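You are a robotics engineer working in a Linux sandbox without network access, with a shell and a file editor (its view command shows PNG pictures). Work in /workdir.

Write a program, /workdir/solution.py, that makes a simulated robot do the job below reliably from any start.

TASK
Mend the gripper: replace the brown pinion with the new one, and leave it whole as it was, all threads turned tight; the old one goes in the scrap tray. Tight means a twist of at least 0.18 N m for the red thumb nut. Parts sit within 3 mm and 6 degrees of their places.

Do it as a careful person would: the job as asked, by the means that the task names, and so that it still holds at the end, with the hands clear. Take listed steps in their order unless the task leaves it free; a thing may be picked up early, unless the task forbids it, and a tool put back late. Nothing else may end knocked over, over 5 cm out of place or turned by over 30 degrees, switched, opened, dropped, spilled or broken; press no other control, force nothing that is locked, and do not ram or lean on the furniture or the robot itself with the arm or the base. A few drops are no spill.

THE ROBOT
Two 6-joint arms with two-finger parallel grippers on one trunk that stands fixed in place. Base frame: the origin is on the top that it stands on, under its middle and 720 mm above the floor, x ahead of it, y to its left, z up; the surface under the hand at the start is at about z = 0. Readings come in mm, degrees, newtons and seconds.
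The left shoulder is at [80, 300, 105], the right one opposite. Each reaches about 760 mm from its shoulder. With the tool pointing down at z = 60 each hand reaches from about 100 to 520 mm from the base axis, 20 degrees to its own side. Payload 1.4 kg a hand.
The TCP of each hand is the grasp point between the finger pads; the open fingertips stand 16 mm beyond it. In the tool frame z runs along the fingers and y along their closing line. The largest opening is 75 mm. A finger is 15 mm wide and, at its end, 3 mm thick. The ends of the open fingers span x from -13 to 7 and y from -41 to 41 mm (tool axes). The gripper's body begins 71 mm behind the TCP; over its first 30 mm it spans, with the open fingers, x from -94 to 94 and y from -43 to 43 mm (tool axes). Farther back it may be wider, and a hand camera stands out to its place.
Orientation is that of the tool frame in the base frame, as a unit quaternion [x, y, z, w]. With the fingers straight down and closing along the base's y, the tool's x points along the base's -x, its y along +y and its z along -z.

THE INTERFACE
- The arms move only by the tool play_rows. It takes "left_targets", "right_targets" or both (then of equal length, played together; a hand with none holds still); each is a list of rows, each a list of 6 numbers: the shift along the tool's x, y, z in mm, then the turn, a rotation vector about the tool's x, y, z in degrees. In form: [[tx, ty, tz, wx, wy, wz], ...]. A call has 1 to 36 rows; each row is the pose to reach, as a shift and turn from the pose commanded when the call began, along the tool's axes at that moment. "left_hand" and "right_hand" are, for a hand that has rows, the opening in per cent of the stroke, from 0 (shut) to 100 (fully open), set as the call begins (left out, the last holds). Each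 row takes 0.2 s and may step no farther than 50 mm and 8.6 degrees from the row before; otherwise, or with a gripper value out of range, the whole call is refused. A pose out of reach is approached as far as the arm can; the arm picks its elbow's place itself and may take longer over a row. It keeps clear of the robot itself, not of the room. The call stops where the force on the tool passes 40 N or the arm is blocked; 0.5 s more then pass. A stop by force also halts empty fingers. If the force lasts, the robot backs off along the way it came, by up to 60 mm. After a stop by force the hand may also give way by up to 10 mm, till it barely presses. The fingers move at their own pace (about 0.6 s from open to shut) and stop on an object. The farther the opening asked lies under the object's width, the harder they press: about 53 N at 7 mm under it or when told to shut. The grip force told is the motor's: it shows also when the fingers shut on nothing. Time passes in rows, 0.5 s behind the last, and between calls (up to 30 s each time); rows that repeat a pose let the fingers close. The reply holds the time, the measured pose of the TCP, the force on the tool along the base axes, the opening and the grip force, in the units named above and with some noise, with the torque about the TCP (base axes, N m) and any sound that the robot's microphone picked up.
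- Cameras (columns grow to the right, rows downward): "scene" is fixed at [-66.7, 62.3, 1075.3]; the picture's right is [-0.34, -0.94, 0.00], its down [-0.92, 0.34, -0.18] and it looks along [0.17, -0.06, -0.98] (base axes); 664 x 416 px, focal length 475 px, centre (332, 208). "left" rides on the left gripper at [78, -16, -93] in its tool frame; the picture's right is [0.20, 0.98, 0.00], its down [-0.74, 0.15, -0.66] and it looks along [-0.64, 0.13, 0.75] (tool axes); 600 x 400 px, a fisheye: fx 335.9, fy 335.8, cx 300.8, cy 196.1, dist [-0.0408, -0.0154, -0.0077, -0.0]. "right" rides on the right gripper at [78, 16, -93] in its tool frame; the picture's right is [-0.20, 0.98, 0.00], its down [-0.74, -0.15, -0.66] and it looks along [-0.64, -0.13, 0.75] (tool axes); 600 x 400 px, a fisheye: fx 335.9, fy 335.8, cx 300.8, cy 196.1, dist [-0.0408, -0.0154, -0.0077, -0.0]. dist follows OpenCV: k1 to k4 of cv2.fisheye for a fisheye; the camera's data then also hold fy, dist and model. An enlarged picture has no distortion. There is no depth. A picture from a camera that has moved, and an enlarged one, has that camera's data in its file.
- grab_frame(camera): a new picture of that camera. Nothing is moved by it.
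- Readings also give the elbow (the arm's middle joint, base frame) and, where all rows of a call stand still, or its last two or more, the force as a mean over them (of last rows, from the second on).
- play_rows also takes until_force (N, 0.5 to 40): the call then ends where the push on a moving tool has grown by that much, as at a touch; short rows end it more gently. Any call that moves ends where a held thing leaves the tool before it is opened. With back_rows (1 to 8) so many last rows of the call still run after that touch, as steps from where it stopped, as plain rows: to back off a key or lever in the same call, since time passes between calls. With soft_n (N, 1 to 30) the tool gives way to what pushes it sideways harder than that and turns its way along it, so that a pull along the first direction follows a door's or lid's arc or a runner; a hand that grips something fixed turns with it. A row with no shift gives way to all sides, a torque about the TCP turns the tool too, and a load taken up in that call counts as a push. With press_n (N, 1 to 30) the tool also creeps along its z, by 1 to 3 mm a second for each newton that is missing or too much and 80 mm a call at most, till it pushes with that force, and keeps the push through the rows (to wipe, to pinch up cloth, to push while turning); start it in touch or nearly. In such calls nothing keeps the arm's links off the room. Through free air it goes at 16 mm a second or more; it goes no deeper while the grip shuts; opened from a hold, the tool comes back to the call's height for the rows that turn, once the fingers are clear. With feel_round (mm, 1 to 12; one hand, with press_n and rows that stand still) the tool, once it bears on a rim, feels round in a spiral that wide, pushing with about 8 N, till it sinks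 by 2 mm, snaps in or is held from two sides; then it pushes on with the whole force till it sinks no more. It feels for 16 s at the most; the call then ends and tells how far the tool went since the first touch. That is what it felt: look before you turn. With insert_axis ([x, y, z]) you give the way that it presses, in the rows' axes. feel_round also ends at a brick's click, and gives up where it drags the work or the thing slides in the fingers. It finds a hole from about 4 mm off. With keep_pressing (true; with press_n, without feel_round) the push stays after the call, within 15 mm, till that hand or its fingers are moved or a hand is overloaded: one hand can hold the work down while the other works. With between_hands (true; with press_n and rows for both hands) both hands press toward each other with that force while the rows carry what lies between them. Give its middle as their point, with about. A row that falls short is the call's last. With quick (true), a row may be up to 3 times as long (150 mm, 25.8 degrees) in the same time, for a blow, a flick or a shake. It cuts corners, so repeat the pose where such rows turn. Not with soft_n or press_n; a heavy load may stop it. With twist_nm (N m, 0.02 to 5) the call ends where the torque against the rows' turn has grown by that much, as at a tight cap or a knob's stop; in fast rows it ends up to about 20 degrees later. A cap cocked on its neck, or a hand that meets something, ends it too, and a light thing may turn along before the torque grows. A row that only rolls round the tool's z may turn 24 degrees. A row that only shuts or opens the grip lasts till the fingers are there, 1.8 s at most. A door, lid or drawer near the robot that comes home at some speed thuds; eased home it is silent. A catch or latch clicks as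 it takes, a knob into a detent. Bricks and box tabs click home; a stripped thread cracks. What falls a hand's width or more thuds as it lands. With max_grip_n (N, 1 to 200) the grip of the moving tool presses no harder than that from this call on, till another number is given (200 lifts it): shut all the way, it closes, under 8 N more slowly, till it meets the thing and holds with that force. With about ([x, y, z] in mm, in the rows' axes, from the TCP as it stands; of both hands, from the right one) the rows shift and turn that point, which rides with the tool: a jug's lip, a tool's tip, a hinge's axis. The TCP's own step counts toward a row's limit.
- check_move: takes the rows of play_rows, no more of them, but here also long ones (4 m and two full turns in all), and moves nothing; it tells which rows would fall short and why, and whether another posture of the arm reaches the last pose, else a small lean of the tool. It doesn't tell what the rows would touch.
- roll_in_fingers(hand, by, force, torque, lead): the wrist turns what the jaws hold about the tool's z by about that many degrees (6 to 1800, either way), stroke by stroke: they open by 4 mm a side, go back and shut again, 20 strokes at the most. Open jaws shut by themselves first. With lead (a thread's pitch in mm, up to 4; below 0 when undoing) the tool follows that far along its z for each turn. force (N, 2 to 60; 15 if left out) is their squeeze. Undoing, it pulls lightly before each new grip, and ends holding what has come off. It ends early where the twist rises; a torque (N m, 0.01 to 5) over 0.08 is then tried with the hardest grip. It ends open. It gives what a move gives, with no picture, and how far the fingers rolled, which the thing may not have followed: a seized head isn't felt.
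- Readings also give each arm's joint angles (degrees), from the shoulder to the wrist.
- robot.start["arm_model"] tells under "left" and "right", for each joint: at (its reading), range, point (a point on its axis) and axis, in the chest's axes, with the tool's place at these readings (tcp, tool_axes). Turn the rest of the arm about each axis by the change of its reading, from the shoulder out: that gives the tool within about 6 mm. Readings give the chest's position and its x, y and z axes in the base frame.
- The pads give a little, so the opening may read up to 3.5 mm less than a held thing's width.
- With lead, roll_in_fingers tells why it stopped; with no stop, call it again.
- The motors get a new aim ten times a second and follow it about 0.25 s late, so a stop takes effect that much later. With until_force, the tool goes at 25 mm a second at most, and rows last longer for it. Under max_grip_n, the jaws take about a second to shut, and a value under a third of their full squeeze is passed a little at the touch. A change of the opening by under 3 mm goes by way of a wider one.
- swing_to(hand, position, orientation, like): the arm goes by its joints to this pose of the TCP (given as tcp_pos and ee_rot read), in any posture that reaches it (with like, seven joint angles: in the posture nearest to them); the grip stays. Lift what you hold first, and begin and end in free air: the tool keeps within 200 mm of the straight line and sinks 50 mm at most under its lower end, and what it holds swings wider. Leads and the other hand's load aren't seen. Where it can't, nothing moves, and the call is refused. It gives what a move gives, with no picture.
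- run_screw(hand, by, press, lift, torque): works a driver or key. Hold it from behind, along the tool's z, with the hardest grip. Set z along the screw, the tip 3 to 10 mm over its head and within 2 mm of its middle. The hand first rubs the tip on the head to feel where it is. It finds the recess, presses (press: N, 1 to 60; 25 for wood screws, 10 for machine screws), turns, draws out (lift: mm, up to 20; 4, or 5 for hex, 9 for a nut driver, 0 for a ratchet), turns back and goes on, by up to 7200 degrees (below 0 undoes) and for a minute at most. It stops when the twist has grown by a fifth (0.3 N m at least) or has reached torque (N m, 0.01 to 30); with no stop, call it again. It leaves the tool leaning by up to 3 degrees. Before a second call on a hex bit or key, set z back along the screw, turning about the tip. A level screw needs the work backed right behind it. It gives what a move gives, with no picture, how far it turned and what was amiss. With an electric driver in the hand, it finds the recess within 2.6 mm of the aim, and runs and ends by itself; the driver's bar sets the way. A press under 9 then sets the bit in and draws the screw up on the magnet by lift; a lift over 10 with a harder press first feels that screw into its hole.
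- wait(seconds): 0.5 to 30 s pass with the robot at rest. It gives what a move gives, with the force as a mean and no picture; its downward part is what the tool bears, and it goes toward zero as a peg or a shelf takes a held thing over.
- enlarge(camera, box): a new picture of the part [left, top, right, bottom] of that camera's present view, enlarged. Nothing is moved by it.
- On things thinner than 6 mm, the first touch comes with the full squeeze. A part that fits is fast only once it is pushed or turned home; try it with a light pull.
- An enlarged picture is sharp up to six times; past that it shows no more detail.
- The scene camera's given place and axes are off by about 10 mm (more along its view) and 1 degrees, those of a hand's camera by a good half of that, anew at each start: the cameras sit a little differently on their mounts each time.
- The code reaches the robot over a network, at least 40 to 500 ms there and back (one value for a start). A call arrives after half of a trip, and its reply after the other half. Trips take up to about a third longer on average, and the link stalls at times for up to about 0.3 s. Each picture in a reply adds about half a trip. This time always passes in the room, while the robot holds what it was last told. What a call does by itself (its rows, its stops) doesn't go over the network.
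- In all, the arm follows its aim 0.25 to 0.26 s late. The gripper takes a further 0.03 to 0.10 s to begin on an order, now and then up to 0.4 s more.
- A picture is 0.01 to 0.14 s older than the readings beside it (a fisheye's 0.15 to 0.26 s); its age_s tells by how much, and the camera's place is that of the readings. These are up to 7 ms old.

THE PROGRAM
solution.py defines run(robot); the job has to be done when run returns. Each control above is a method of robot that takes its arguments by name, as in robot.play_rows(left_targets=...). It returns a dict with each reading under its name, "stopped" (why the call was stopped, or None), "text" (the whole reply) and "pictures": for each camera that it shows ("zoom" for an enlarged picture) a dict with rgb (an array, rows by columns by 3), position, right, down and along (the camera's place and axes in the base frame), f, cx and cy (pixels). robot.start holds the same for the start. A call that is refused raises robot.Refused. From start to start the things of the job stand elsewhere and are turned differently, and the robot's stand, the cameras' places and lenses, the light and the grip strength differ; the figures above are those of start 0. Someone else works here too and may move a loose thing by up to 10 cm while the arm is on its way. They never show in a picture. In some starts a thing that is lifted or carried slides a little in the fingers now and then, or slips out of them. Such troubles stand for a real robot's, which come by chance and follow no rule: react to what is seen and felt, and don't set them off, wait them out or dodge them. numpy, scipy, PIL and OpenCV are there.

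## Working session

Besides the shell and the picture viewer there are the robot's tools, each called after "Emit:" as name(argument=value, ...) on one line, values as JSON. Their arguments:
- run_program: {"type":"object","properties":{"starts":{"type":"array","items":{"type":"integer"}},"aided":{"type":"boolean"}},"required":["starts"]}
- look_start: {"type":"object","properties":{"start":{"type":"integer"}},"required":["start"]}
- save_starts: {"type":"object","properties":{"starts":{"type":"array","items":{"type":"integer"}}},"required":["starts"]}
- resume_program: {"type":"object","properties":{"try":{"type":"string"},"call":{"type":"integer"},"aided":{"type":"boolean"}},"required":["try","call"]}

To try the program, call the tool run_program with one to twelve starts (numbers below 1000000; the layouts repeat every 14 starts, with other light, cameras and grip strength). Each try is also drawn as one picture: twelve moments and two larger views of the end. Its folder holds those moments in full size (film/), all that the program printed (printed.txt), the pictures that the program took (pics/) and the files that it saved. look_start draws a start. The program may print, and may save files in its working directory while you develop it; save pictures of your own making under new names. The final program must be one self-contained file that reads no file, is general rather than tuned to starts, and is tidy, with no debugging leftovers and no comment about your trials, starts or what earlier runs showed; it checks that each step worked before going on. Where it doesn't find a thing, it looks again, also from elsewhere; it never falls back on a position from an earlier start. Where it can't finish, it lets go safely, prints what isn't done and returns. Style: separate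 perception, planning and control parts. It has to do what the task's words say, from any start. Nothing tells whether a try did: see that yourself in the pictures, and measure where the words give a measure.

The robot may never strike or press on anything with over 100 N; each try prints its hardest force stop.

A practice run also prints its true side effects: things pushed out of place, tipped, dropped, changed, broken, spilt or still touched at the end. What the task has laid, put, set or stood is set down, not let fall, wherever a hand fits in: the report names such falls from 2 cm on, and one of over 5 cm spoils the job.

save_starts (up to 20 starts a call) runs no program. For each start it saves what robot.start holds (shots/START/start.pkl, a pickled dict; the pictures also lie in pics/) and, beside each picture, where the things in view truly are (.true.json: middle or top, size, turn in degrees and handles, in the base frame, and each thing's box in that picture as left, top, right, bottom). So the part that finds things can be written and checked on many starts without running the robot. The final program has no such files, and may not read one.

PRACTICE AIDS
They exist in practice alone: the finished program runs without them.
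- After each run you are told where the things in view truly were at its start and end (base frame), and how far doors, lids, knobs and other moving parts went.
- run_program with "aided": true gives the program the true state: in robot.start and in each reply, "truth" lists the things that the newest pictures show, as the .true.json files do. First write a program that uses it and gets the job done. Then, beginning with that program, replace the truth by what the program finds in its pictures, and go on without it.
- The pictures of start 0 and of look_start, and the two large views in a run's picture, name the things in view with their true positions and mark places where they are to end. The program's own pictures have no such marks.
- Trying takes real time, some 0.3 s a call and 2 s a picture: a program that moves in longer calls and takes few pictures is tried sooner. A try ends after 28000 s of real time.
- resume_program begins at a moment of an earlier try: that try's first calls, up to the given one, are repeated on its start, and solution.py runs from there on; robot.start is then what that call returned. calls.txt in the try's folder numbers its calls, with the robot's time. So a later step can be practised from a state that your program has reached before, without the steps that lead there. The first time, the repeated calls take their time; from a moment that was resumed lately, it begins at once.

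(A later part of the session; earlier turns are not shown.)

```bash
cd /workdir && cat src/i_handling.py
```

```text
from h_looking import *  # DEV


# =============================================================================
# Control: picking, placing and fitting
# =============================================================================

class Handler:
    """What one hand can do with the parts."""

    HOVER = 35.0
    RESTING = np.array([-75.0, -15, 78, 84, 62, 90])
    NUDGES = ((0, 0), (0, 0), (0.8, 0), (-0.8, 0), (0, 0.8), (0, -0.8))

    def __init__(self, arm, site):
        self.arm, self.site = arm, site
        self.eye, self.planner = Eye(arm, site), Planner(arm, site)
        self.sights = []
        self.calibrated = False

    def survey(self):
        """Lift the hand from where it starts and look over its side of the bench."""
        arm = self.arm
        x, y, z = arm.tool[:3, 3] - 70 * arm.chain.outward(arm.tool[:3, 3])
        arm.move(hand_at(x, y, z + 12, heading_of(arm.tool)))
        self.sights = self.eye.sweep()

    def calibrate(self, thing):
        """Learn the errors of arm and camera from the fingers, and from a thing seen from several sides."""
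        arm, eye = self.arm, self.eye
        views, misses, fingers_known = [(0, 170), (0, 125), (-55, 130), (55, 130)], 0, False
        again = False
        while views:
            joints = self.planner.viewpoint(thing, *views[0])
            if joints is not None:
                self.travel(joints)
                if not fingers_known and eye.check_fingers(arm.FULL_OPENING):
                    fingers_known = True
                    eye.check_fingers(26)
                    arm.grip(arm.FULL_OPENING)
                again = eye.close_look(thing, 14 if again else 30, again)
                if not again and misses < 4:
                    misses += 1
                    self.search(thing)
                    continue
                self.calibrated |= again and fingers_known
            views.pop(0)
        note('cal', arm.calibration.state, 'friction', arm.friction)  # DEV
        if not self.calibrated:
            raise Setback(f"the {thing.name} and the fingers don't show clearly")

    def travel(self, goal, opening=None):
        """Go over all obstacles to these joint readings."""
        if goal is None:
            raise Setback("a pose was out of reach")
        for stop in self.planner.route(goal, max(self.arm.opening, opening or 0)):
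            self.arm.swing(stop, opening=opening)
            opening = None

    def rise(self, height, step=8.0):
        """Go straight up to this height, as far as the wrist allows without leaning."""
        tool = self.arm.tool
        for lift in np.arange(height - tool[2, 3], 0, -5):
            if self.chain_allows(pose((0, 0, lift)) @ tool):
                return self.arm.move(pose((0, 0, lift)) @ tool, step, free=False)

    def chain_allows(self, tool):
        return self.arm.chain.within_limits(self.arm.joints_for(tool, self.arm.joints), 2.5)

    def go_aloft(self):
        """Leave for the height from which the bench is surveyed."""
        arm = self.arm
        if arm.tool[2, 3] < 220:
            x, y, _ = arm.tool[:3, 3]
            self.travel(self.planner.raised(hand_at(x, y, 0, arm.chain.bearing((x, y))), 230, 190))

    def retire(self):
        """Get the arm out of the other one's way."""
        if np.abs(self.arm.joints - self.RESTING).max() > 5:
            self.go_aloft()
            self.arm.swing(np.array([self.arm.joints[0], *self.eye.HIGH_UP]))
            self.arm.swing(np.array([self.RESTING[0], *self.eye.HIGH_UP]))
            self.arm.swing(self.RESTING)

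    def look_down_on(self, thing, turn=0, height=150):
        """Go to where the camera has a thing's place before it, if the arm can."""
        joints = self.planner.viewpoint(thing, turn, height + thing.pose[2, 3])
        if joints is not None:
            self.travel(joints, None if self.site.held else 65)
        return joints is not None

    def outlooks(self, thing):
        """Yields sights: from here, then from over a thing's last place, then from all round."""
        eye = self.eye
        yield [eye.whole()]
        for turn, height in ((0, 190), (70, 170), (-70, 170)):
            if thing.pose is not None and self.look_down_on(thing, turn, height):
                yield [eye.whole()]
        for stance, bearings in ((eye.HIGH_UP, (35, 0, -35, -70, -105, -140)), (eye.OTHER_WAY, (-70, -35, 0, 35, 70, 95))):
            self.go_aloft()
            sights = eye.sweep(stance, bearings)
            self.site.map_bench(sights, 0 if self.calibrated else self.site.DOUBT)
            yield sights

    def search(self, thing):
        """Find a thing that isn't where it was: standing, or, if it is a part, lying anyhow."""
        site, last, checked = self.site, thing.pose, []
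        for sights in self.outlooks(thing):
            found = site.spot(thing, sights)
            if found is not None and (thing.seat is None or last is None):
                thing.pose = found
                site.home = None if thing is site.body else site.home
                return
            places = [found]
            if thing.seat is not None and last is not None:
                places += [Traces(site, thing, sight.view, sight.camera, sight.screen).place(last, 260) for sight in sights]
            for place in places:
                if place is not None and sum(distance(place, other) < 25 for other in checked) < 2:
                    thing.pose = place
                    if self.eye.close_look(thing, 30) if self.look_down_on(thing, 60 * (len(checked) % 2)) else place is found:
                        return
                    thing.pose = last
                    checked.append(place)
        raise Setback(f"the {thing.name} is nowhere to be seen")

    def approach(self, thing, plan):
        """Hover over the tool pose that plan() gives on a thing with an opening, and see the thing from there."""
        for _ in range(5):
            grip, opening = plan()
            before = thing.pose
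            self.travel(self.planner.hover(thing.pose @ grip, self.HOVER), opening)
            if not self.eye.close_look(thing):
                self.search(thing)
            elif distance(before, thing.pose) < 10 and angle_between(before, thing.pose) < 24:
                return
        raise Setback(f"the {thing.name} can't be pinned down")

    def choose_grip(self, part):
        """Settle the grip with which the hand takes a part out of the gripper, or puts it in."""
        body, opening = self.site.body, part.kind.opening
        options = [(0.2 * rank * (part.kind is JAW), body.pose @ part.seat @ grip, opening, grip)
                   for rank, grip in enumerate(part.kind.grips)]
        grip = self.planner.choose(options, self.HOVER, body)
        if grip is None:
            raise Setback(f"the {part.name}'s seat is out of reach")
        part.grip = grip
        return grip

    def approach_seat(self, part):
        """Hover over a part in the gripper, ready to grip it."""
        self.approach(self.site.body, lambda: (part.seat @ self.choose_grip(part), part.kind.opening))

    def close_on(self, part, tool, width):
        """From the hover, grip a part where it has that width."""
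        arm, before = self.arm, self.arm.opening
        arm.move(tool @ flat(z=-15), 10)
        arm.settle(tool @ flat(z=-15), across=0.9, height=2, turn=0.8, tries=3)
        arm.move(tool, 4, free=False)
        if abs(arm.tool[2, 3] - tool[2, 3]) > 0.9:
            arm.settle(tool, across=1.2, height=0.9, turn=1, tries=2)
        note('   close_on', difference(tool, arm.tool))  # DEV
        if not arm.shut_on(width):
            missed = arm.opening
            arm.grip(before)
            raise Setback(f"the fingers shut to {missed:.0f} mm on the {part.name}")

    def take(self, part):
        """The part now goes with the hand."""
        part.in_hand = inverse(self.arm.tool) @ self.site.pose_of(part)
        part.pose, part.fitted, part.width = None, None, self.arm.opening

    def check_held(self, part):
        if abs(self.arm.opening - part.width) > 5 or not self.eye.measure_held(part):
            raise Setback(f"the {part.name} doesn't sit right in the fingers")

    def holds_well(self, part):
        """Whether the part sits in the fingers so that it can go into the gripper."""
        for grip in (part.grip, *part.kind.grips):
            for turn in part.kind.turns:
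                in_hand = part.in_hand @ flat(yaw=turn)
                if (angle_between(in_hand, inverse(grip)) < 11 and np.linalg.norm(six(in_hand @ grip)[:3]) < 7
                        and self.planner.reachable(self.site.body.pose @ part.seat @ grip, self.HOVER, part.kind.opening)):
                    part.in_hand = in_hand
                    return True
        return False

    def pull_out(self, part):
        """Lift a part out of the gripper."""
        site, arm = self.site, self.arm
        self.approach_seat(part)
        if not self.eye.measure_fitted(part):
            part.fitted = part.seat
        self.close_on(part, site.pose_of(part) @ part.grip, part.kind.width)
        self.take(part)
        start = arm.tool
        for lift in np.arange(5, part.kind.catches[0] + 9, 5):
            arm.move(pose((0, 0, lift)) @ start, 2.5, free=False)
        self.check_held(part)

    def pick_up(self, part, wanted=None):
        """Lift a loose part: by the wanted grip if it stands free for that, else by any."""
        kind, choice = part.kind, None

        def plan():
            nonlocal choice
            choice = None
            if wanted is not None and part not in self.site.strays():
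                options = [(0, part.pose @ flat(yaw=turn) @ wanted, kind.opening, (flat(yaw=turn) @ wanted, kind.width, kind.opening))
                           for turn in kind.turns]
                choice = self.planner.choose(options, self.HOVER, part, 20)
            if choice is None:
                spare = min(kind.spare, 11)
                options = [(cost, part.pose @ grip, width + spare, (grip, width, width + spare))
                           for cost, grip, width in self.planner.grips_for(part)]
                choice = self.planner.choose(options, self.HOVER, part)
            if choice is None:
                raise OutOfReach(f"the {part.name} is out of reach")
            note('   pick', part.name, 'tilt %.0f lean %.0f slant %.0f width %.0f' % (tilt_of(part.pose), tilt_of(part.pose @ choice[0] @ DOWN), tilt_of(choice[0] @ DOWN), choice[1]), choice[0][:3, 3])  # DEV
            return choice[0], choice[2]

        self.approach(part, plan)
        self.close_on(part, part.pose @ choice[0], choice[1])
        self.take(part)
        self.arm.move(pose((0, 0, 8)) @ self.arm.tool @ flat(z=-12), 6, free=False)
        self.check_held(part)

    def shift_body(self, plan):
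        """Slide the whole gripper by its cover to the pose that plan() gives, if any."""
        arm, body, cover = self.arm, self.site.body, self.site.cover
        self.approach_seat(cover)
        place = plan()
        if place is not None:
            self.close_on(cover, body.pose @ cover.seat @ cover.grip, cover.kind.width)
            start = arm.tool
            arm.move(levelled(place) @ inverse(levelled(body.pose)) @ start, 3, free=False)
            body.pose = levelled(arm.tool @ inverse(start) @ body.pose)
            self.let_go(cover, 12)

    def touch_down(self, tool):
        """From the hover, lower what is held till it bears; False if it meets something too early."""
        arm = self.arm
        doubt = min(3 * arm.calibration.height_doubt(arm.joints), 15)
        arm.move(pose((0, 0, 10 + doubt)) @ tool, 6)
        arm.settle(pose((0, 0, 10 + doubt)) @ tool, across=3, height=2, turn=0.7, tries=2)
        for height in np.arange(3 + doubt, -12 - doubt, -2):
            arm.move(pose((0, 0, height)) @ tool, 2, free=False)
            bearing = arm.tool[2, 3] - tool[2, 3]
            if bearing - height > 2.4:
                note('   touch at %.1f doubt %.1f' % (bearing, doubt), arm.force)  # DEV
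                return bearing < 5 + doubt
        return False

    def let_go(self, part, margin):
        """Open the fingers by a margin and back off; the caller says where the part now is."""
        arm = self.arm
        arm.grip(min(arm.opening + margin, arm.FULL_OPENING))
        part.in_hand = None
        start = arm.tool
        for gap in (7, 18):
            arm.move(start @ flat(z=-gap), 4)
        arm.swing(self.planner.hover(start, self.HOVER))

    def put_down(self, part, shared=False):
        """Stand the held part on a free spot of the bench; with shared, on one that both hands reach."""
        refused = []
        while len(refused) < 3:
            place = self.planner.parking(part, refused, shared)
            self.travel(self.planner.hover(place @ self.planner.stance(part) @ inverse(part.in_hand), 22))
            self.check_held(part)
            tool = place @ self.planner.stance(part) @ inverse(part.in_hand)
            if self.touch_down(tool):
                part.pose = self.arm.tool @ part.in_hand
                part.pose[2, 3] -= apply(part.pose, part.shape.corners)[:, 2].min()
                self.let_go(part, 14)
                if not self.eye.close_look(part):
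                    self.search(part)
                return
            refused.append(place)
            self.rise(tool[2, 3] + 40)
        raise Setback(f"the {part.name} finds no footing")

    def scrap(self, part):
        """Lay the held part in the tray."""
        tray, grip = self.site.tray, None

        def plan():
            nonlocal grip
            grips = [(0.3 * abs(lean) + 0.2 * abs(shift), flat(shift, 0, TRAY_FLOOR + 17) @ hand_at(0, 0, 0, yaw, lean))
                     for lean in (0, 10, -10, 20, 30) for shift in (0, 20, -20) for yaw in range(0, 360, 30)]
            grip = self.planner.choose([(cost, tray.pose @ other, 44, other) for cost, other in grips], self.HOVER + 15, tray)
            if grip is None:
                raise OutOfReach("the tray is out of reach")
            return pose((0, 0, 15)) @ grip, None

        self.approach(tray, plan)
        self.check_held(part)
        tool = tray.pose @ grip
        tool[2, 3] += TRAY_FLOOR - apply(tool @ part.in_hand, part.shape.corners)[:, 2].min()
        if not self.touch_down(tool):
            raise Setback("the tray's floor isn't where it should be")
        part.pose = flat(z=TRAY_FLOOR) @ levelled(self.arm.tool @ part.in_hand)
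        self.let_go(part, 8)
        self.rise(70)
        if not (self.eye.close_look(part) and self.site.in_tray(part.pose[:3, 3], -12)):
            raise Setback(f"the {part.name} doesn't show in the tray")

    def watch(self, part):
        """One picture of both the gripper and the part that is to go in."""
        if not self.eye.track_body():
            raise Setback("the gripper isn't where it was")
        if not self.eye.measure_held(part, fresh=False):
            raise Setback(f"the {part.name} doesn't sit right in the fingers")

    def sink(self, tool):
        """Go down to the pose; whether the hand got there."""
        self.arm.move(tool, 1.2, free=False)
        note('   sink', difference(tool, self.arm.tool), self.arm.force, tstr(self.arm.robot.truth, ('gripper body', 'new pinion', 'yellow jaw', 'slotted cover', 'red thumb nut')))  # DEV
        return self.arm.tool[2, 3] - tool[2, 3]

    def over_seat(self, part, seat, height, nudge=(0, 0)):
        """The tool's pose that has the held part at a height over a seat in the gripper."""
        return self.site.body.pose @ flat(*nudge, height) @ seat @ inverse(part.in_hand)

    def feel_stud(self, nut, seat, foot):
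        """Set the held nut on its stud with the rim round its hole; the height of its foot there."""
        arm, catch = self.arm, nut.kind.catches[0]
        arm.shut_on(nut.width, 60)
        arm.move(self.over_seat(nut, seat, catch + 5), 3)
        self.watch(nut)
        aside = 5.3 * (inverse(self.site.body.pose) @ arm.tool)[:2, 1]
        arm.settle(self.over_seat(nut, seat, catch + 4, aside), foot, across=0.7, height=1, turn=0.8, tries=4)
        for height in np.arange(catch + 1, catch - 8, -1.3):
            if self.sink(self.over_seat(nut, seat, height, aside)) > 2.8:
                return apply(arm.tool, foot)[2]
        raise Setback("the stud can't be felt")

    def correct_depth(self, part, seat, height):
        """One picture tells depth poorly: shift the held part along the line of sight to a height known by touch."""
        tool = self.arm.tool
        error = height - (inverse(self.site.body.pose @ seat) @ tool @ part.in_hand)[2, 3]
        sight = part.in_hand[:3, 3] - self.arm.calibration.mount()[:3, 3]
        part.in_hand = pose(sight * np.clip(error, -3, 3) / (tool[2, :3] @ sight)) @ part.in_hand
        note('   depth error %.2f' % error)  # DEV

    def pass_catch(self, part, seat, catch):
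        """Line the held part up over something that it may catch on, and lower it past."""
        arm, foot, depth = self.arm, part.in_hand[:3, 3], min(catch + 2, 4.5)
        felt = self.feel_stud(part, seat, foot) if part.kind is NUT else None
        for nudge in self.NUDGES:
            if felt is None:
                arm.move(self.over_seat(part, seat, catch + 2), 3, free=catch == part.kind.catches[0])
            else:
                arm.move(pose((0, 0, felt + 2.5 - apply(arm.tool, foot)[2])) @ arm.tool, 1.5, free=False)
            self.watch(part)
            if felt is not None:
                self.correct_depth(part, seat, catch + apply(arm.tool, foot)[2] - felt)
            arm.settle(self.over_seat(part, seat, catch + 1.5, nudge), part.in_hand[:3, 3],
                       across=0.35, height=0.8, turn=0.45, tries=6)
            note('   settled', difference(self.over_seat(part, seat, catch + 1.5, nudge), arm.tool, part.in_hand[:3, 3]))  # DEV
            sunk = depth - self.sink(self.over_seat(part, seat, catch - depth, nudge))
            note('   sunk %.2f' % sunk, 'felt %.2f' % (felt - apply(arm.tool, foot)[2]) if felt else '')  # DEV
            if sunk > 1.75 if felt is None else apply(arm.tool, foot)[2] < felt - 1.25:
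                return
            felt = apply(arm.tool, foot)[2] if felt is None else felt
        raise Setback(f"the {part.name} doesn't go in")

    def lower_into(self, part, seat):
        """Carry the held part over its seat, look at the gripper past it, and bring it down."""
        arm, body, catches = self.arm, self.site.body, part.kind.catches
        aside = pose((0, -62 * np.sign(CAMERA_MOUNT[arm.side][1, 3]) * (part.kind is COVER), 0))
        clear = max(catches[0] + 18, self.site.assembly().corners[:, 2].max() + 8 - seat[2, 3])
        self.approach(body, lambda: (inverse(body.pose) @ self.over_seat(part, seat, clear - self.HOVER) @ aside, None))
        self.check_held(part)
        arm.move(self.over_seat(part, seat, catches[0] + 12))
        for catch in catches:
            self.pass_catch(part, seat, catch)
        for height in (*np.arange(catches[-1] - 7, 0, -4), -2):
            if self.sink(self.over_seat(part, seat, height)) > (6 if height > 0 else 3.8):
                raise Setback(f"the {part.name} sticks on its way down")

    def fit_in(self, part):
        """Put the held part in the gripper, let go and see that it sits right."""
        site, seat = self.site, part.seat
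        if part.kind is JAW:
            seat = seat @ flat(np.clip(-0.26 * wrap(yaw_of(site.new.fitted), 30), -0.5, 1))
        self.lower_into(part, seat)
        part.fitted = seat
        self.let_go(part, 7)
        if not (self.eye.track_body(part) and self.eye.measure_fitted(part)):
            raise Setback(f"the {part.name} doesn't show in its seat")
        if not self.sits_right(part):
            raise Setback(f"the {part.name} sits askew")

    @staticmethod
    def sits_right(part):
        off = six(inverse(part.seat) @ part.fitted)
        return np.linalg.norm(off[:2]) < 2.6 and abs(off[2]) < 3 and np.abs(off[3:]).max() < 5

    def get_clear(self):
        """After a setback: let go of what isn't being carried, and back off."""
        arm, held = self.arm, self.site.held
        if held:
            arm.shut_on(held.width)
            if abs(arm.opening - held.width) > 5:
                held.pose, held.in_hand, held = levelled(arm.tool @ held.in_hand), None, None
        if not held and arm.squeeze > 5:
            arm.grip(min(arm.opening + 10, arm.FULL_OPENING))
        start = arm.tool
        if start[2, 3] < 120:
            self.rise(start[2, 3] + 12, 3)
            self.travel(self.planner.raised(start, max(start[2, 3] + 25, 125 if not held else 0)))

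    def find_again(self, part):
        """Find out where a part that isn't held has got to: into its seat, or anywhere else in any pose."""
        site, eye, body = self.site, self.eye, self.site.body
        last, was_in = site.pose_of(part), part.fitted is not None
        if distance(last, body.pose) < 130:
            part.pose, part.fitted = None, part.seat if was_in else None
            self.look_down_on(body, 0, 170)
            if not eye.close_look(body, 25):
                part.fitted = None if was_in else part.seat
                if not eye.close_look(body, 25):
                    found = site.spot(body, [eye.whole()])
                    body.pose = body.pose if found is None else found
            if was_in or distance(last, body.pose @ part.seat) < 15:
                last = body.pose @ part.seat
        part.pose, part.fitted = last, None
        self.look_down_on(part, 0, 125)
        if not eye.close_look(part, 35):
            self.search(part)
        off = six(part.kind.nearest(inverse(body.pose @ part.seat) @ part.pose, np.eye(4)))
        note('   found', part.name, part.pose[:3, 3], 'tilt %.0f' % tilt_of(part.pose), 'off seat', off, tstr(self.arm.robot.truth, None))  # DEV
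        if np.linalg.norm(off[:2]) < 6 and -5 < off[2] < (10 if part.kind is NUT else 4) and np.abs(off[3:5]).max() < 8:
            part.pose, part.fitted = None, part.seat @ unsix(off)
```

```bash
cd /workdir && cat src/k_job.py harness.py
```

```text
from j_screwing import *  # DEV
from harness import checkpoint  # DEV


# =============================================================================
# The job
# =============================================================================

class Job:
    PATIENCE = 6    # setbacks that one step may have

    def __init__(self, robot):
        self.robot, self.site = robot, Site()
        self.handlers = {}
        self.main = self.handler = None     # the hand that does the work, and the one that is out now
        self.scrapper = None                # the hand that reaches the tray

    # ---- getting ready

    def hand(self, side):
        """One side's handler; the first time, it surveys its side of the bench."""
        if side not in self.handlers:
            self.handlers[side] = Handler(Arm(self.robot, side), self.site)
            self.handlers[side].survey()
            self.site.map_bench(self.handlers[side].sights, self.site.DOUBT if self.main else 0)
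        return self.handlers[side]

    def remap(self):
        self.site.bare[:] = False
        self.site.map_bench(self.main.sights)
        self.site.find_leaflet()
        for handler in self.handlers.values():
            self.site.map_bench(handler.sights, self.site.DOUBT)

    def other_side(self):
        return "left" if self.handler.arm.side == "right" else "right"

    def turn_to(self, side, thing=None):
        """Go on with the hand of that side; if it is to work, it learns its errors on the thing first."""
        if self.handler is not None and self.handler.arm.side != side:
            self.handler.retire()
        self.handler = self.hand(side)
        if thing is not None and not self.handler.calibrated:
            self.handler.calibrate(thing)

    def locate(self, thing):
        """Find a thing in the surveys of one side or both, or else by a search."""
        site = self.site
        thing.pose = site.spot(thing, self.handler.sights)
        if thing.pose is None:
            side = self.handler.arm.side
            if self.other_side() not in self.handlers:
                self.turn_to(self.other_side())
                self.turn_to(side)
            thing.pose = site.spot(thing, self.handlers[self.other_side()].sights)
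        if thing.pose is None:
            self.handler.search(thing)

    def prepare(self, body):
        """Find the things, choose the hand and learn its errors."""
        site = self.site
        if self.main is None:
            self.turn_to("right")
            self.locate(body)
            if body.pose[1, 3] > 0:
                self.turn_to("left")
                found = site.spot(body, self.handler.sights)
                body.pose = body.pose if found is None else found
            self.main = self.scrapper = self.handler
            self.remap()
        self.turn_to(self.main.arm.side, body)
        site.home = body.pose
        self.remap()
        for thing in (site.tray, site.new):
            self.locate(thing)
        self.remap()

    def make_room(self, body):
        """Shift the whole gripper a little if the hand couldn't turn round its nuts."""
        if self.main.planner.better_place() is not None:
            self.main.shift_body(self.main.planner.better_place)
        body.done = True

    # ---- the parts

    def fetch(self, part, wanted=None):
        """Pick a loose part up: with the hand that is out, else with the other one."""
        try:
            self.handler.pick_up(part, wanted)
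        except OutOfReach:
            self.turn_to(self.other_side(), part)
            self.handler.pick_up(part)

    def park(self, part):
        self.handler.put_down(part, shared=self.handler is not self.main)

    def remove(self, part):
        site = self.site
        if part.fitted is not None:
            self.turn_to(self.main.arm.side)
            if part.kind is NUT:
                Screwer(self.main, part).unscrew()
            else:
                self.main.pull_out(part)
        if part is not site.old:
            return self.park(part)
        if part.in_hand is None and not site.in_tray(part.pose[:3, 3], -12):
            self.turn_to(self.scrapper.arm.side, part)
            self.fetch(part)
        if part.in_hand is not None:
            try:
                self.handler.scrap(part)
            except OutOfReach:
                self.handler.put_down(part, shared=True)
                self.turn_to(self.other_side(), part)
                self.scrapper = self.handler
                return
        part.done = True

    def replace(self, part):
        main = self.main
        if part.in_hand is None:
            self.turn_to(main.arm.side)
        if part.pose is not None:
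            self.fetch(part, main.choose_grip(part))
        elif part.fitted is not None and part.kind is NUT:
            return Screwer(main, part).resume()
        elif part.fitted is not None and not main.sits_right(part):
            main.pull_out(part)
        if part.in_hand is not None:
            if self.handler is not main or not main.holds_well(part):
                return self.park(part)
            if part.kind is NUT:
                return Screwer(main, part).start()
            main.fit_in(part)
        part.done = True

    def put_back(self, body):
        """Slide the gripper back to where it stood."""
        self.turn_to(self.main.arm.side)
        self.main.shift_body(lambda: self.site.home)
        self.site.home = None

    # ---- the order of work

    def steps_left(self):
        """What is still to do, in order: a description, a function and the thing to call it with."""
        site, steps = self.site, []
        if site.tray.pose is None or (site.new.pose is None and not site.body.done):
            steps.append(("find the gripper, the new pinion and the tray", self.prepare, site.body))
        if not site.body.done:
            steps.append(("make room round the gripper", self.make_room, site.body))
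        if not site.old.done:
            steps += [(f"take out the {part.name}", self.remove, part) for part in (*site.nuts, site.cover, *site.jaws)
                      if part.pose is None]
            steps.append((f"take the {site.old.name} to the tray", self.remove, site.old))
        steps += [(f"put in the {part.name}", self.replace, part)
                  for part in (site.new, *site.jaws[::-1], site.cover, *site.nuts[::-1]) if not part.done]
        strays = [part for part in site.strays() if part is not site.old or not site.in_tray(part.pose[:3, 3], -12)]
        if site.held is None:
            steps[:0] = [(f"pick up the {part.name}, which lies astray", self.fetch, part) for part in strays]
        elif steps[0][2] is not site.held:
            steps.insert(0, (f"put down the {site.held.name}", self.park, site.held))
        if not steps and site.home is not None:
            if distance(site.home, site.body.pose) > 35 or abs(yaw_of(inverse(site.home) @ site.body.pose)) > 20:
                steps.append(("slide the gripper back to its place", self.put_back, site.body))
        return steps

    def recover(self, thing):
        """Get the hand clear after a setback, and see again where the part in work is."""
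        if self.handler is not None:
            self.handler.get_clear()
        if thing is not self.site.body and thing.in_hand is None:
            self.handler.find_again(thing)

    def work(self):
        """Do step after step; a step that fails, or leads nowhere, is tried again a few times."""
        tries, troubled, last_trouble = {}, None, "it led nowhere"
        while steps := self.steps_left():
            description, action, thing = troubled or steps[0]
            checkpoint(self, description)  # DEV
            tries[thing, action] = tries.get((thing, action), 0) + 1
            if tries[thing, action] > 2 * self.PATIENCE:
                raise Setback(f"could not {description}: {last_trouble}")
            try:
                if troubled:
                    self.recover(thing)
                    troubled = None
                else:
                    action(thing)
            except (Setback, self.robot.Refused, np.linalg.LinAlgError) as trouble:
                note('!! setback', description, '|', trouble, '|', tstr(self.robot.truth, None))  # DEV
                troubled, last_trouble = (description, action, thing), trouble

    def wind_up(self):
        """Put down what is still held, and take the hand out of the way."""
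        handler = self.handler
        for attempt in (handler.get_clear, lambda: self.site.held and handler.put_down(self.site.held), handler.go_aloft):
            try:
                attempt()
            except (Setback, self.robot.Refused):
                pass


def run(robot):
    job = Job(robot)
    try:
        job.work()
        print("The gripper is mended, and the brown pinion is in the scrap tray.")
    except Exception as trouble:
        import traceback; note(traceback.format_exc())  # DEV
        print(f"Stopped: {trouble}.")
        print("Not done:", "; ".join(description for description, _, _ in job.steps_left()))
    if job.handler is not None:
        job.wind_up()
import os; os.environ["OPENBLAS_NUM_THREADS"]="1"
import sys,pickle,time
sys.path.insert(0,'/workdir/src')
import numpy as np
np.set_printoptions(precision=2,suppress=True,linewidth=200)
def note(*a):
    with open('log.txt','a') as f: print(*a,file=f)
class Rec:
    """records every call (for offline study) and counts them"""
    def __init__(s,robot,n=0): s._r=robot;s.start=robot.start;s.Refused=robot.Refused;s.n=n;s.last=robot.start;s.truth=robot.start.get('truth');s.seen={}
    def __getattr__(s,k):
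        if k.startswith('_'): raise AttributeError(k)
        f=getattr(s._r,k)
        def g(**a):
            s.n+=1
            r=f(**a);s.last=r if 'time' in r else s.last
            if 'truth' in r: s.truth=r['truth']
            ex=[x for x in r['text'].split('\n') if not x.startswith(('left_','right_','chest','left joints','right joints','time:','taken')) and 'of its own' not in x]
            if ex or r.get('stopped'): note('   #%d'%s.n,k,r.get('stopped'),ex)
            with open('calls.pkl','ab') as fh: pickle.dump((s.n,k,a,{x:y for x,y in r.items() if x!='pictures'}),fh)
            return r
        return g
    def __getstate__(s): return {'n':s.n}
    def __setstate__(s,d): s.__dict__.update(d)
def thing(truth,name): return [t for t in truth if t['name']==name]
def tstr(truth,names=('gripper body','red thumb nut')):
    return '; '.join("%s %.0f,%.0f,%.0f y%.0f%s"%(t['name'].split()[-1][:4],*t['centre'],t['yaw'],' t%s'%t['tilt'] if t['tilt'] else '') for t in truth or [] if (t['name'] in names if names else 'centre' in t and t['name']!='leaflet'))
def save(name,obj): pickle.dump(obj,open(name+'.pkl','wb'))
def keep(view,**k):
    view._slopes={};view._edge_maps={}
    with open('views.pkl','ab') as fh: pickle.dump(dict(view=view,**k),fh)
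def readall(p):
    out=[]
    with open(p,'rb') as f:
        while True:
            try:
                out.append(pickle.load(f))
                if isinstance(out[-1],dict) and 'view' in out[-1]: out[-1]["view"].forget()
            except EOFError: return out
T0=time.time()
def trace(eye,view,label,items=(),expected=None,**k):
    from a_geometry import six,inverse
    a=eye.arm
    for shape,fit in items:
        note('  #%d %s s%.2f n%d'%(a.robot.n,label,fit.score,fit.count),'' if expected is None else six(inverse(expected)@a.camera@fit.placed))
    import copy;v=copy.copy(view);v.forget()
    if 'sight' in k: k={}
    with open('views.pkl','ab') as fh: pickle.dump(dict(view=v,kind=label,n=a.robot.n,items=[(s,f.placed) for s,f in items],camera=a.camera,mount=a.calibration.mount(),w=a.opening,side=a.side,joints=a.joints,truth=a.robot.truth),fh)
def checkpoint(job,label):
    r=job.robot
    note('== #%d t%.0f real%.0f cpu%.0f mem%.0f'%(r.n,r.last.get('time',0),time.time()-T0,time.process_time(),__import__('resource').getrusage(0).ru_maxrss/1e3),label,'|',tstr(r.truth,None))
    for s in [s for h in job.handlers.values() for s in h.sights]: s.view.forget()
    for h in job.handlers.values():
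        if hasattr(h.eye,'view'): h.eye.view.forget()
    with open('st%d.pkl'%r.n,'wb') as fh: KindPickler(fh).dump(job)
KINDS=('BODY','TRAY','NUT','COVER','JAW','NEW_PINION','OLD_PINION')
class KindPickler(pickle.Pickler):
    def persistent_id(s,o):
        import b_parts
        if isinstance(o,b_parts.Kind): return [k for k in KINDS if getattr(b_parts,k) is o][0]
        if isinstance(o,Rec): return ('robot',o.n)
def restore_job(robot,path):
    import b_parts
    rec=Rec(robot)
    class U(pickle.Unpickler):
        def persistent_load(s,k):
            if isinstance(k,tuple): rec.n=k[1];return rec
            return getattr(b_parts,k)
    return U(open('/workdir/runs/'+path,'rb')).load()
import cv2 as _cv2; _cv2.setNumThreads(1)
def start_number(): return int(os.getcwd().rsplit('start',1)[1])
def inject(plan):
    """practice only: open the fingers on the way. plan: {(part name, 'out'|'in'): (share of the way, lift, turn about tool x, about tool y)}"""
    import k_job as K
    plain=K.Handler.travel
    def travel(self,goal,opening=None):
        part,arm=self.site.held,self.arm
        key=(part.name,'in' if self.site.old.done else 'out') if part else None
        if key not in plan or goal is None: return plain(self,goal,opening)
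        share,lift,rx,ry=plan.pop(key)
        stops=self.planner.route(goal,arm.opening)
        if len(stops)>2: arm.swing(stops.pop(0))
        path=K.between([arm.joints,stops[0]],1);arm.swing(path[min(int(share*len(path)),len(path)-1)])
        for k in (1,-1,.6,-.6,0):
            t=K.pose((0,0,lift))@arm.tool@K.pose(turn=(k*rx,k*ry,0))
            if self.chain_allows(t) and self.planner.passable([arm.joints_for(t,arm.joints)]): arm.move(t);break
        note('   DROP',key,(share,lift,k*rx,k*ry),arm.tool[:3,3])
        arm.grip(min(arm.opening+22,75));arm.pause()
        raise K.Setback('practice drop')
    K.Handler.travel=travel
LIMIT=[1700,3600]
_cp=checkpoint
def checkpoint(job,label):
    _cp(job,label)
    if job.robot.n>LIMIT[0] or time.time()-T0>LIMIT[1]:
        import k_job;raise k_job.Setback('practice limit')
```

Emit:
run_program(starts=[28,29,30,31,32,33,34,35,36,37,38,39], aided=true)

```text
start 28: the program ran to its end; ended at 1545 s after 949 calls; force stops 0; side effects: none; picture: runs/026_start28/film.png
truly, at the start (base frame, mm): gripper body middle [198.0, -205.0, 31.0], turned -2.0 degrees; new pinion middle [49.0, -535.0, 5.0], turned 100.0 degrees; yellow jaw middle [186.0, -194.0, 52.0], turned -2.0 degrees; yellow jaw middle [210.0, -217.0, 52.0], turned 178.0 degrees; slotted cover middle [198.0, -205.0, 53.0], turned -2.0 degrees; red thumb nut middle [140.0, -203.0, 69.0], turned -2.0 degrees; red thumb nut middle [256.0, -208.0, 69.0], turned -2.0 degrees; brown pinion middle [198.0, -205.0, 33.0], turned -2.0 degrees; leaflet middle [486.0, -97.0, 133.0], turned -103.0 degrees; scrap tray middle [112.0, 156.0, 14.0], turned -83.0 degrees
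truly, at the end (base frame, mm): gripper body middle [195.0, -207.0, 31.0], turned -5.0 degrees; new pinion middle [195.0, -207.0, 33.0], turned -98.0 degrees; yellow jaw middle [185.0, -195.0, 52.0], turned -5.0 degrees; yellow jaw middle [205.0, -220.0, 52.0], turned 175.0 degrees; slotted cover middle [195.0, -208.0, 53.0], turned -5.0 degrees; red thumb nut middle [137.0, -202.0, 69.0], turned -87.0 degrees; red thumb nut middle [253.0, -213.0, 69.0], turned -39.0 degrees; brown pinion middle [110.0, 157.0, 9.0], turned -99.0 degrees; grip scrap top [112.0, 156.0, 4.0], turned -83.0 degrees; leaflet middle [486.0, -97.0, 133.0], turned -103.0 degrees
The gripper is mended, and the brown pinion is in the scrap tray.

start 29: the program ran to its end; ended at 1941 s after 1126 calls; force stops 1, the hardest at 40 N; side effects: none; picture: runs/026_start29/film.png
truly, at the start (base frame, mm): gripper body middle [301.0, 204.0, 31.0], turned -161.0 degrees; new pinion middle [205.0, 67.0, 5.0], turned -46.0 degrees; yellow jaw middle [316.0, 198.0, 52.0], turned -161.0 degrees; yellow jaw middle [285.0, 210.0, 52.0], turned 19.0 degrees; slotted cover middle [301.0, 204.0, 53.0], turned -161.0 degrees; red thumb nut middle [355.0, 224.0, 69.0], turned -161.0 degrees; red thumb nut middle [246.0, 185.0, 69.0], turned -161.0 degrees; brown pinion middle [301.0, 204.0, 33.0], turned -161.0 degrees; leaflet middle [523.0, 154.0, 133.0], turned -91.0 degrees; scrap tray middle [193.0, 362.0, 14.0], turned -91.0 degrees
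truly, at the end (base frame, mm): gripper body middle [296.0, 226.0, 31.0], turned -154.0 degrees; new pinion middle [296.0, 226.0, 33.0], turned -67.0 degrees; yellow jaw middle [312.0, 221.0, 52.0], turned -154.0 degrees; yellow jaw middle [281.0, 231.0, 52.0], turned 26.0 degrees; slotted cover middle [297.0, 226.0, 53.0], turned -154.0 degrees; red thumb nut middle [348.0, 251.0, 69.0], turned 100.0 degrees; red thumb nut middle [244.0, 201.0, 69.0], turned 131.0 degrees; brown pinion middle [193.0, 362.0, 9.0], turned 164.0 degrees; grip scrap top [193.0, 362.0, 4.0], turned -91.0 degrees; scrap tray middle [193.0, 362.0, 14.0], turned -91.0 degrees; leaflet middle [523.0, 154.0, 133.0], turned -91.0 degrees
The gripper is mended, and the brown pinion is in the scrap tray.

start 30: the program ran to its end; ended at 1693 s after 886 calls; force stops 0; side effects: grip jaw a on the floor; picture: runs/026_start30/film.png
truly, at the start (base frame, mm): gripper body middle [71.0, -521.0, 31.0], turned -91.0 degrees; new pinion middle [-45.0, -566.0, 5.0], turned -111.0 degrees; yellow jaw middle [82.0, -508.0, 52.0], turned -91.0 degrees; yellow jaw middle [60.0, -533.0, 52.0], turned 89.0 degrees; slotted cover middle [71.0, -521.0, 53.0], turned -91.0 degrees; red thumb nut middle [71.0, -463.0, 69.0], turned -91.0 degrees; red thumb nut middle [70.0, -579.0, 69.0], turned -91.0 degrees; brown pinion middle [71.0, -521.0, 33.0], turned -91.0 degrees; grip scrap top [233.0, -145.0, 4.0], turned -86.0 degrees; leaflet middle [429.0, -351.0, 133.0], turned -100.0 degrees; scrap tray middle [233.0, -145.0, 14.0], turned -86.0 degrees
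truly, at the end (base frame, mm): gripper body middle [67.0, -522.0, 31.0], turned -82.0 degrees; new pinion middle [-45.0, -566.0, 5.0], turned -111.0 degrees; yellow jaw middle [-543.0, -444.0, -692.0], turned 2.0 degrees; yellow jaw middle [58.0, -536.0, 52.0], turned 98.0 degrees; slotted cover middle [220.0, -385.0, 8.0], turned 61.0 degrees; red thumb nut middle [177.0, -578.0, 16.0], turned -93.0 degrees; red thumb nut middle [161.0, -501.0, 16.0], turned -90.0 degrees; brown pinion middle [67.0, -522.0, 33.0], turned -82.0 degrees; grip scrap top [233.0, -145.0, 4.0], turned -86.0 degrees; leaflet middle [429.0, -351.0, 133.0], turned -100.0 degrees
Stopped: could not take out the jaw: the jaw is nowhere to be seen.
Not done: take out the jaw; take the brown pinion to the tray; put in the new pinion; put in the jaw; put in the jaw; put in the cover; put in the thumb nut; put in the thumb nut

start 31: the program ran to its end; ended at 1311 s after 861 calls; force stops 0; side effects: none; picture: runs/026_start31/film.png
truly, at the start (base frame, mm): gripper body middle [231.0, -352.0, 31.0], turned -56.0 degrees; new pinion middle [43.0, -434.0, 5.0], turned -107.0 degrees; yellow jaw middle [233.0, -336.0, 52.0], turned -56.0 degrees; yellow jaw middle [228.0, -369.0, 52.0], turned 124.0 degrees; slotted cover middle [231.0, -352.0, 53.0], turned -56.0 degrees; red thumb nut middle [198.0, -304.0, 69.0], turned -56.0 degrees; red thumb nut middle [263.0, -400.0, 69.0], turned -56.0 degrees; brown pinion middle [231.0, -352.0, 33.0], turned -56.0 degrees; grip scrap top [294.0, -127.0, 4.0], turned 102.0 degrees; leaflet middle [535.0, -217.0, 133.0], turned -89.0 degrees; scrap tray middle [294.0, -127.0, 14.0], turned 102.0 degrees
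truly, at the end (base frame, mm): gripper body middle [228.0, -351.0, 31.0], turned -59.0 degrees; new pinion middle [228.0, -351.0, 33.0], turned 28.0 degrees; yellow jaw middle [232.0, -335.0, 52.0], turned -59.0 degrees; yellow jaw middle [225.0, -366.0, 52.0], turned 122.0 degrees; slotted cover middle [229.0, -351.0, 53.0], turned -59.0 degrees; red thumb nut middle [198.0, -301.0, 69.0], turned -91.0 degrees; red thumb nut middle [258.0, -401.0, 69.0], turned 174.0 degrees; brown pinion middle [293.0, -128.0, 9.0], turned -33.0 degrees; grip scrap top [294.0, -127.0, 4.0], turned 102.0 degrees; scrap tray middle [294.0, -127.0, 14.0], turned 102.0 degrees; leaflet middle [535.0, -217.0, 133.0], turned -89.0 degrees
The gripper is mended, and the brown pinion is in the scrap tray.

start 32: the program ran to its end; ended at 1805 s after 1042 calls; force stops 0; side effects: none; picture: runs/026_start32/film.png
truly, at the start (base frame, mm): gripper body middle [217.0, -350.0, 31.0], turned -118.0 degrees; new pinion middle [235.0, -560.0, 5.0], turned -5.0 degrees; yellow jaw middle [233.0, -345.0, 52.0], turned -118.0 degrees; yellow jaw middle [202.0, -356.0, 52.0], turned 62.0 degrees; slotted cover middle [217.0, -350.0, 53.0], turned -118.0 degrees; red thumb nut middle [245.0, -299.0, 69.0], turned -118.0 degrees; red thumb nut middle [190.0, -401.0, 69.0], turned -118.0 degrees; brown pinion middle [217.0, -350.0, 33.0], turned -118.0 degrees; grip scrap top [115.0, 76.0, 4.0], turned -83.0 degrees; leaflet middle [451.0, -411.0, 133.0], turned -80.0 degrees; scrap tray middle [115.0, 76.0, 14.0], turned -83.0 degrees
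truly, at the end (base frame, mm): gripper body middle [214.0, -352.0, 31.0], turned -115.0 degrees; new pinion middle [235.0, -560.0, 5.0], turned -5.0 degrees; yellow jaw middle [223.0, -345.0, 53.0], turned -115.0 degrees; yellow jaw middle [199.0, -358.0, 52.0], turned 65.0 degrees; slotted cover middle [222.0, -339.0, 78.0], turned -91.0 degrees; red thumb nut middle [156.0, -474.0, 16.0], turned 140.0 degrees; red thumb nut middle [289.0, -415.0, 16.0], turned -101.0 degrees; brown pinion middle [214.0, -352.0, 33.0], turned -117.0 degrees; grip scrap top [115.0, 76.0, 4.0], turned -83.0 degrees; leaflet middle [451.0, -411.0, 133.0], turned -80.0 degrees
Stopped: could not take out the jaw: the gripper can't be pinned down.
Not done: take out the jaw; take the brown pinion to the tray; put in the new pinion; put in the jaw; put in the jaw; put in the cover; put in the thumb nut; put in the thumb nut

start 33: the program ran to its end; ended at 1705 s after 1051 calls; force stops 0; side effects: none; picture: runs/026_start33/film.png
truly, at the start (base frame, mm): gripper body middle [303.0, 194.0, 31.0], turned -113.0 degrees; new pinion middle [95.0, -166.0, 5.0], turned -2.0 degrees; yellow jaw middle [318.0, 201.0, 52.0], turned -113.0 degrees; yellow jaw middle [288.0, 186.0, 52.0], turned 67.0 degrees; slotted cover middle [303.0, 194.0, 53.0], turned -113.0 degrees; red thumb nut middle [326.0, 247.0, 69.0], turned -113.0 degrees; red thumb nut middle [280.0, 140.0, 69.0], turned -113.0 degrees; brown pinion middle [303.0, 194.0, 33.0], turned -113.0 degrees; grip scrap top [183.0, 433.0, 4.0], turned -102.0 degrees; leaflet middle [519.0, 277.0, 133.0], turned -90.0 degrees; scrap tray middle [183.0, 433.0, 14.0], turned -102.0 degrees
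truly, at the end (base frame, mm): gripper body middle [303.0, 193.0, 31.0], turned -114.0 degrees; new pinion middle [303.0, 193.0, 33.0], turned -26.0 degrees; yellow jaw middle [318.0, 199.0, 52.0], turned -116.0 degrees; yellow jaw middle [288.0, 187.0, 52.0], turned 66.0 degrees; slotted cover middle [303.0, 192.0, 53.0], turned -114.0 degrees; red thumb nut middle [327.0, 245.0, 69.0], turned -145.0 degrees; red thumb nut middle [279.0, 140.0, 69.0], turned 167.0 degrees; brown pinion middle [182.0, 431.0, 9.0], turned -57.0 degrees; grip scrap top [183.0, 433.0, 4.0], turned -102.0 degrees; scrap tray middle [183.0, 433.0, 14.0], turned -102.0 degrees; leaflet middle [519.0, 277.0, 133.0], turned -90.0 degrees
The gripper is mended, and the brown pinion is in the scrap tray.

start 34: the program ran to its end; ended at 548 s after 299 calls; force stops 0; side effects: none; picture: runs/026_start34/film.png
truly, at the start (base frame, mm): gripper body middle [181.0, -101.0, 31.0], turned -30.0 degrees; new pinion middle [204.0, -294.0, 5.0], turned 51.0 degrees; yellow jaw middle [175.0, -85.0, 52.0], turned -30.0 degrees; yellow jaw middle [186.0, -116.0, 52.0], turned 150.0 degrees; slotted cover middle [181.0, -101.0, 53.0], turned -30.0 degrees; red thumb nut middle [130.0, -72.0, 69.0], turned -30.0 degrees; red thumb nut middle [231.0, -129.0, 69.0], turned -30.0 degrees; brown pinion middle [181.0, -101.0, 33.0], turned -30.0 degrees; leaflet middle [397.0, -228.0, 133.0], turned -90.0 degrees; scrap tray middle [126.0, 154.0, 14.0], turned -119.0 degrees
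truly, at the end (base frame, mm): gripper body middle [180.0, -102.0, 31.0], turned -28.0 degrees; new pinion middle [204.0, -294.0, 5.0], turned 51.0 degrees; yellow jaw middle [174.0, -87.0, 52.0], turned -27.0 degrees; yellow jaw middle [186.0, -118.0, 52.0], turned 152.0 degrees; slotted cover middle [152.0, 2.0, 8.0], turned 162.0 degrees; red thumb nut middle [230.0, -223.0, 16.0], turned -25.0 degrees; red thumb nut middle [34.0, -117.0, 16.0], turned -73.0 degrees; brown pinion middle [180.0, -103.0, 33.0], turned -28.0 degrees; grip scrap top [126.0, 154.0, 4.0], turned -119.0 degrees; leaflet middle [397.0, -228.0, 133.0], turned -90.0 degrees; scrap tray middle [126.0, 154.0, 14.0], turned -119.0 degrees
Stopped: could not take out the cover: a pose was out of reach.
Not done: take out the jaw; take out the jaw; take the brown pinion to the tray; put in the new pinion; put in the jaw; put in the jaw; put in the cover; put in the thumb nut; put in the thumb nut

start 35: the program ran to its end; ended at 1702 s after 1059 calls; force stops 0; side effects: none; picture: runs/026_start35/film.png
truly, at the start (base frame, mm): gripper body middle [246.0, 227.0, 31.0], turned -60.0 degrees; new pinion middle [128.0, -57.0, 5.0], turned -136.0 degrees; yellow jaw middle [249.0, 244.0, 52.0], turned -60.0 degrees; yellow jaw middle [243.0, 211.0, 52.0], turned 120.0 degrees; slotted cover middle [246.0, 227.0, 53.0], turned -60.0 degrees; red thumb nut middle [217.0, 278.0, 69.0], turned -60.0 degrees; red thumb nut middle [275.0, 177.0, 69.0], turned -60.0 degrees; brown pinion middle [246.0, 227.0, 33.0], turned -60.0 degrees; grip scrap top [221.0, 532.0, 4.0], turned -75.0 degrees; leaflet middle [472.0, 328.0, 133.0], turned -81.0 degrees; scrap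 tray middle [221.0, 532.0, 14.0], turned -75.0 degrees
truly, at the end (base frame, mm): gripper body middle [246.0, 227.0, 31.0], turned -59.0 degrees; new pinion middle [246.0, 227.0, 33.0], turned -59.0 degrees; yellow jaw middle [383.0, 254.0, 25.0], turned -84.0 degrees; yellow jaw middle [232.0, 373.0, 24.0], turned -158.0 degrees; slotted cover middle [243.0, 110.0, 8.0], turned 0.0 degrees; red thumb nut middle [171.0, 159.0, 16.0], turned -127.0 degrees; red thumb nut middle [308.0, 320.0, 16.0], turned -63.0 degrees; brown pinion middle [223.0, 531.0, 9.0], turned -30.0 degrees; grip scrap top [221.0, 531.0, 4.0], turned -75.0 degrees
Stopped: could not put in the jaw: the jaw is nowhere to be seen.
Not done: put in the jaw; put in the jaw; put in the cover; put in the thumb nut; put in the thumb nut

start 36: the program ran to its end; ended at 1223 s after 810 calls; force stops 0; side effects: none; picture: runs/026_start36/film.png
truly, at the start (base frame, mm): gripper body middle [141.0, -106.0, 31.0], turned -47.0 degrees; new pinion middle [231.0, -220.0, 5.0], turned 114.0 degrees; yellow jaw middle [141.0, -89.0, 52.0], turned -47.0 degrees; yellow jaw middle [142.0, -123.0, 52.0], turned 133.0 degrees; slotted cover middle [141.0, -106.0, 53.0], turned -47.0 degrees; red thumb nut middle [102.0, -64.0, 69.0], turned -47.0 degrees; red thumb nut middle [181.0, -148.0, 69.0], turned -47.0 degrees; brown pinion middle [141.0, -106.0, 33.0], turned -47.0 degrees; grip scrap top [119.0, 94.0, 4.0], turned -108.0 degrees; leaflet middle [482.0, -109.0, 133.0], turned -104.0 degrees; scrap tray middle [119.0, 94.0, 14.0], turned -108.0 degrees
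truly, at the end (base frame, mm): gripper body middle [144.0, -107.0, 31.0], turned -52.0 degrees; new pinion middle [144.0, -108.0, 33.0], turned 128.0 degrees; yellow jaw middle [145.0, -92.0, 52.0], turned -51.0 degrees; yellow jaw middle [143.0, -125.0, 52.0], turned 128.0 degrees; slotted cover middle [143.0, -108.0, 53.0], turned -52.0 degrees; red thumb nut middle [108.0, -62.0, 69.0], turned 172.0 degrees; red thumb nut middle [180.0, -153.0, 69.0], turned -126.0 degrees; brown pinion middle [119.0, 96.0, 9.0], turned -33.0 degrees; grip scrap top [119.0, 94.0, 4.0], turned -108.0 degrees; scrap tray middle [119.0, 94.0, 14.0], turned -108.0 degrees; leaflet middle [482.0, -109.0, 133.0], turned -104.0 degrees
The gripper is mended, and the brown pinion is in the scrap tray.

start 37: the program ran to its end; ended at 1285 s after 872 calls; force stops 0; side effects: none; picture: runs/026_start37/film.png
truly, at the start (base frame, mm): gripper body middle [122.0, -476.0, 31.0], turned -167.0 degrees; new pinion middle [147.0, -311.0, 5.0], turned 115.0 degrees; yellow jaw middle [137.0, -484.0, 52.0], turned -167.0 degrees; yellow jaw middle [108.0, -468.0, 52.0], turned 13.0 degrees; slotted cover middle [122.0, -476.0, 53.0], turned -167.0 degrees; red thumb nut middle [179.0, -464.0, 69.0], turned -167.0 degrees; red thumb nut middle [66.0, -489.0, 69.0], turned -167.0 degrees; brown pinion middle [122.0, -476.0, 33.0], turned -167.0 degrees; grip scrap top [69.0, -160.0, 4.0], turned 150.0 degrees; leaflet middle [419.0, -292.0, 133.0], turned -83.0 degrees; scrap tray middle [69.0, -160.0, 14.0], turned 150.0 degrees
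truly, at the end (base frame, mm): gripper body middle [122.0, -476.0, 31.0], turned -165.0 degrees; new pinion middle [122.0, -476.0, 33.0], turned 103.0 degrees; yellow jaw middle [136.0, -483.0, 52.0], turned -165.0 degrees; yellow jaw middle [107.0, -468.0, 52.0], turned 15.0 degrees; slotted cover middle [122.0, -476.0, 53.0], turned -165.0 degrees; red thumb nut middle [178.0, -461.0, 69.0], turned 113.0 degrees; red thumb nut middle [66.0, -491.0, 69.0], turned 117.0 degrees; brown pinion middle [69.0, -158.0, 9.0], turned -45.0 degrees; grip scrap top [69.0, -160.0, 4.0], turned 150.0 degrees; leaflet middle [419.0, -292.0, 133.0], turned -83.0 degrees; scrap tray middle [69.0, -160.0, 14.0], turned 150.0 degrees
The gripper is mended, and the brown pinion is in the scrap tray.

start 38: the program ran to its end; ended at 1299 s after 875 calls; force stops 1, the hardest at 51 N; side effects: none; picture: runs/026_start38/film.png
truly, at the start (base frame, mm): gripper body middle [109.0, -530.0, 31.0], turned -35.0 degrees; new pinion middle [26.0, -690.0, 5.0], turned -105.0 degrees; yellow jaw middle [105.0, -513.0, 52.0], turned -35.0 degrees; yellow jaw middle [113.0, -546.0, 52.0], turned 145.0 degrees; slotted cover middle [109.0, -530.0, 53.0], turned -35.0 degrees; red thumb nut middle [62.0, -496.0, 69.0], turned -35.0 degrees; red thumb nut middle [156.0, -563.0, 69.0], turned -35.0 degrees; grip scrap top [282.0, -97.0, 4.0], turned -85.0 degrees; leaflet middle [381.0, -438.0, 133.0], turned -104.0 degrees; scrap tray middle [282.0, -97.0, 14.0], turned -85.0 degrees
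truly, at the end (base frame, mm): gripper body middle [112.0, -526.0, 31.0], turned -40.0 degrees; new pinion middle [112.0, -526.0, 33.0], turned -132.0 degrees; yellow jaw middle [109.0, -511.0, 52.0], turned -40.0 degrees; yellow jaw middle [113.0, -542.0, 52.0], turned 140.0 degrees; slotted cover middle [111.0, -526.0, 53.0], turned -40.0 degrees; red thumb nut middle [67.0, -489.0, 69.0], turned -119.0 degrees; red thumb nut middle [156.0, -563.0, 69.0], turned -74.0 degrees; brown pinion middle [280.0, -98.0, 9.0], turned 111.0 degrees; leaflet middle [381.0, -438.0, 133.0], turned -104.0 degrees; scrap tray middle [282.0, -97.0, 14.0], turned -85.0 degrees
The gripper is mended, and the brown pinion is in the scrap tray.

start 39: the program ran to its end; ended at 1251 s after 806 calls; force stops 1, the hardest at 40 N; side effects: none; picture: runs/026_start39/film.png
truly, at the start (base frame, mm): gripper body middle [203.0, 215.0, 31.0], turned -95.0 degrees; new pinion middle [95.0, 134.0, 5.0], turned -104.0 degrees; yellow jaw middle [215.0, 227.0, 52.0], turned -95.0 degrees; yellow jaw middle [191.0, 204.0, 52.0], turned 85.0 degrees; slotted cover middle [203.0, 215.0, 53.0], turned -95.0 degrees; red thumb nut middle [207.0, 273.0, 69.0], turned -95.0 degrees; red thumb nut middle [198.0, 158.0, 69.0], turned -95.0 degrees; brown pinion middle [203.0, 215.0, 33.0], turned -95.0 degrees; grip scrap top [156.0, 456.0, 4.0], turned -113.0 degrees; leaflet middle [430.0, 294.0, 133.0], turned -69.0 degrees; scrap tray middle [156.0, 456.0, 14.0], turned -113.0 degrees
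truly, at the end (base frame, mm): gripper body middle [197.0, 218.0, 31.0], turned -94.0 degrees; new pinion middle [197.0, 218.0, 33.0], turned -6.0 degrees; yellow jaw middle [210.0, 229.0, 52.0], turned -94.0 degrees; yellow jaw middle [186.0, 208.0, 52.0], turned 86.0 degrees; slotted cover middle [198.0, 218.0, 53.0], turned -94.0 degrees; red thumb nut middle [201.0, 276.0, 69.0], turned -121.0 degrees; red thumb nut middle [194.0, 160.0, 69.0], turned -168.0 degrees; brown pinion middle [156.0, 454.0, 9.0], turned -9.0 degrees; grip scrap top [156.0, 456.0, 4.0], turned -113.0 degrees; leaflet middle [438.0, 295.0, 133.0], turned -70.0 degrees; scrap tray middle [156.0, 456.0, 14.0], turned -113.0 degrees
The gripper is mended, and the brown pinion is in the scrap tray.
```

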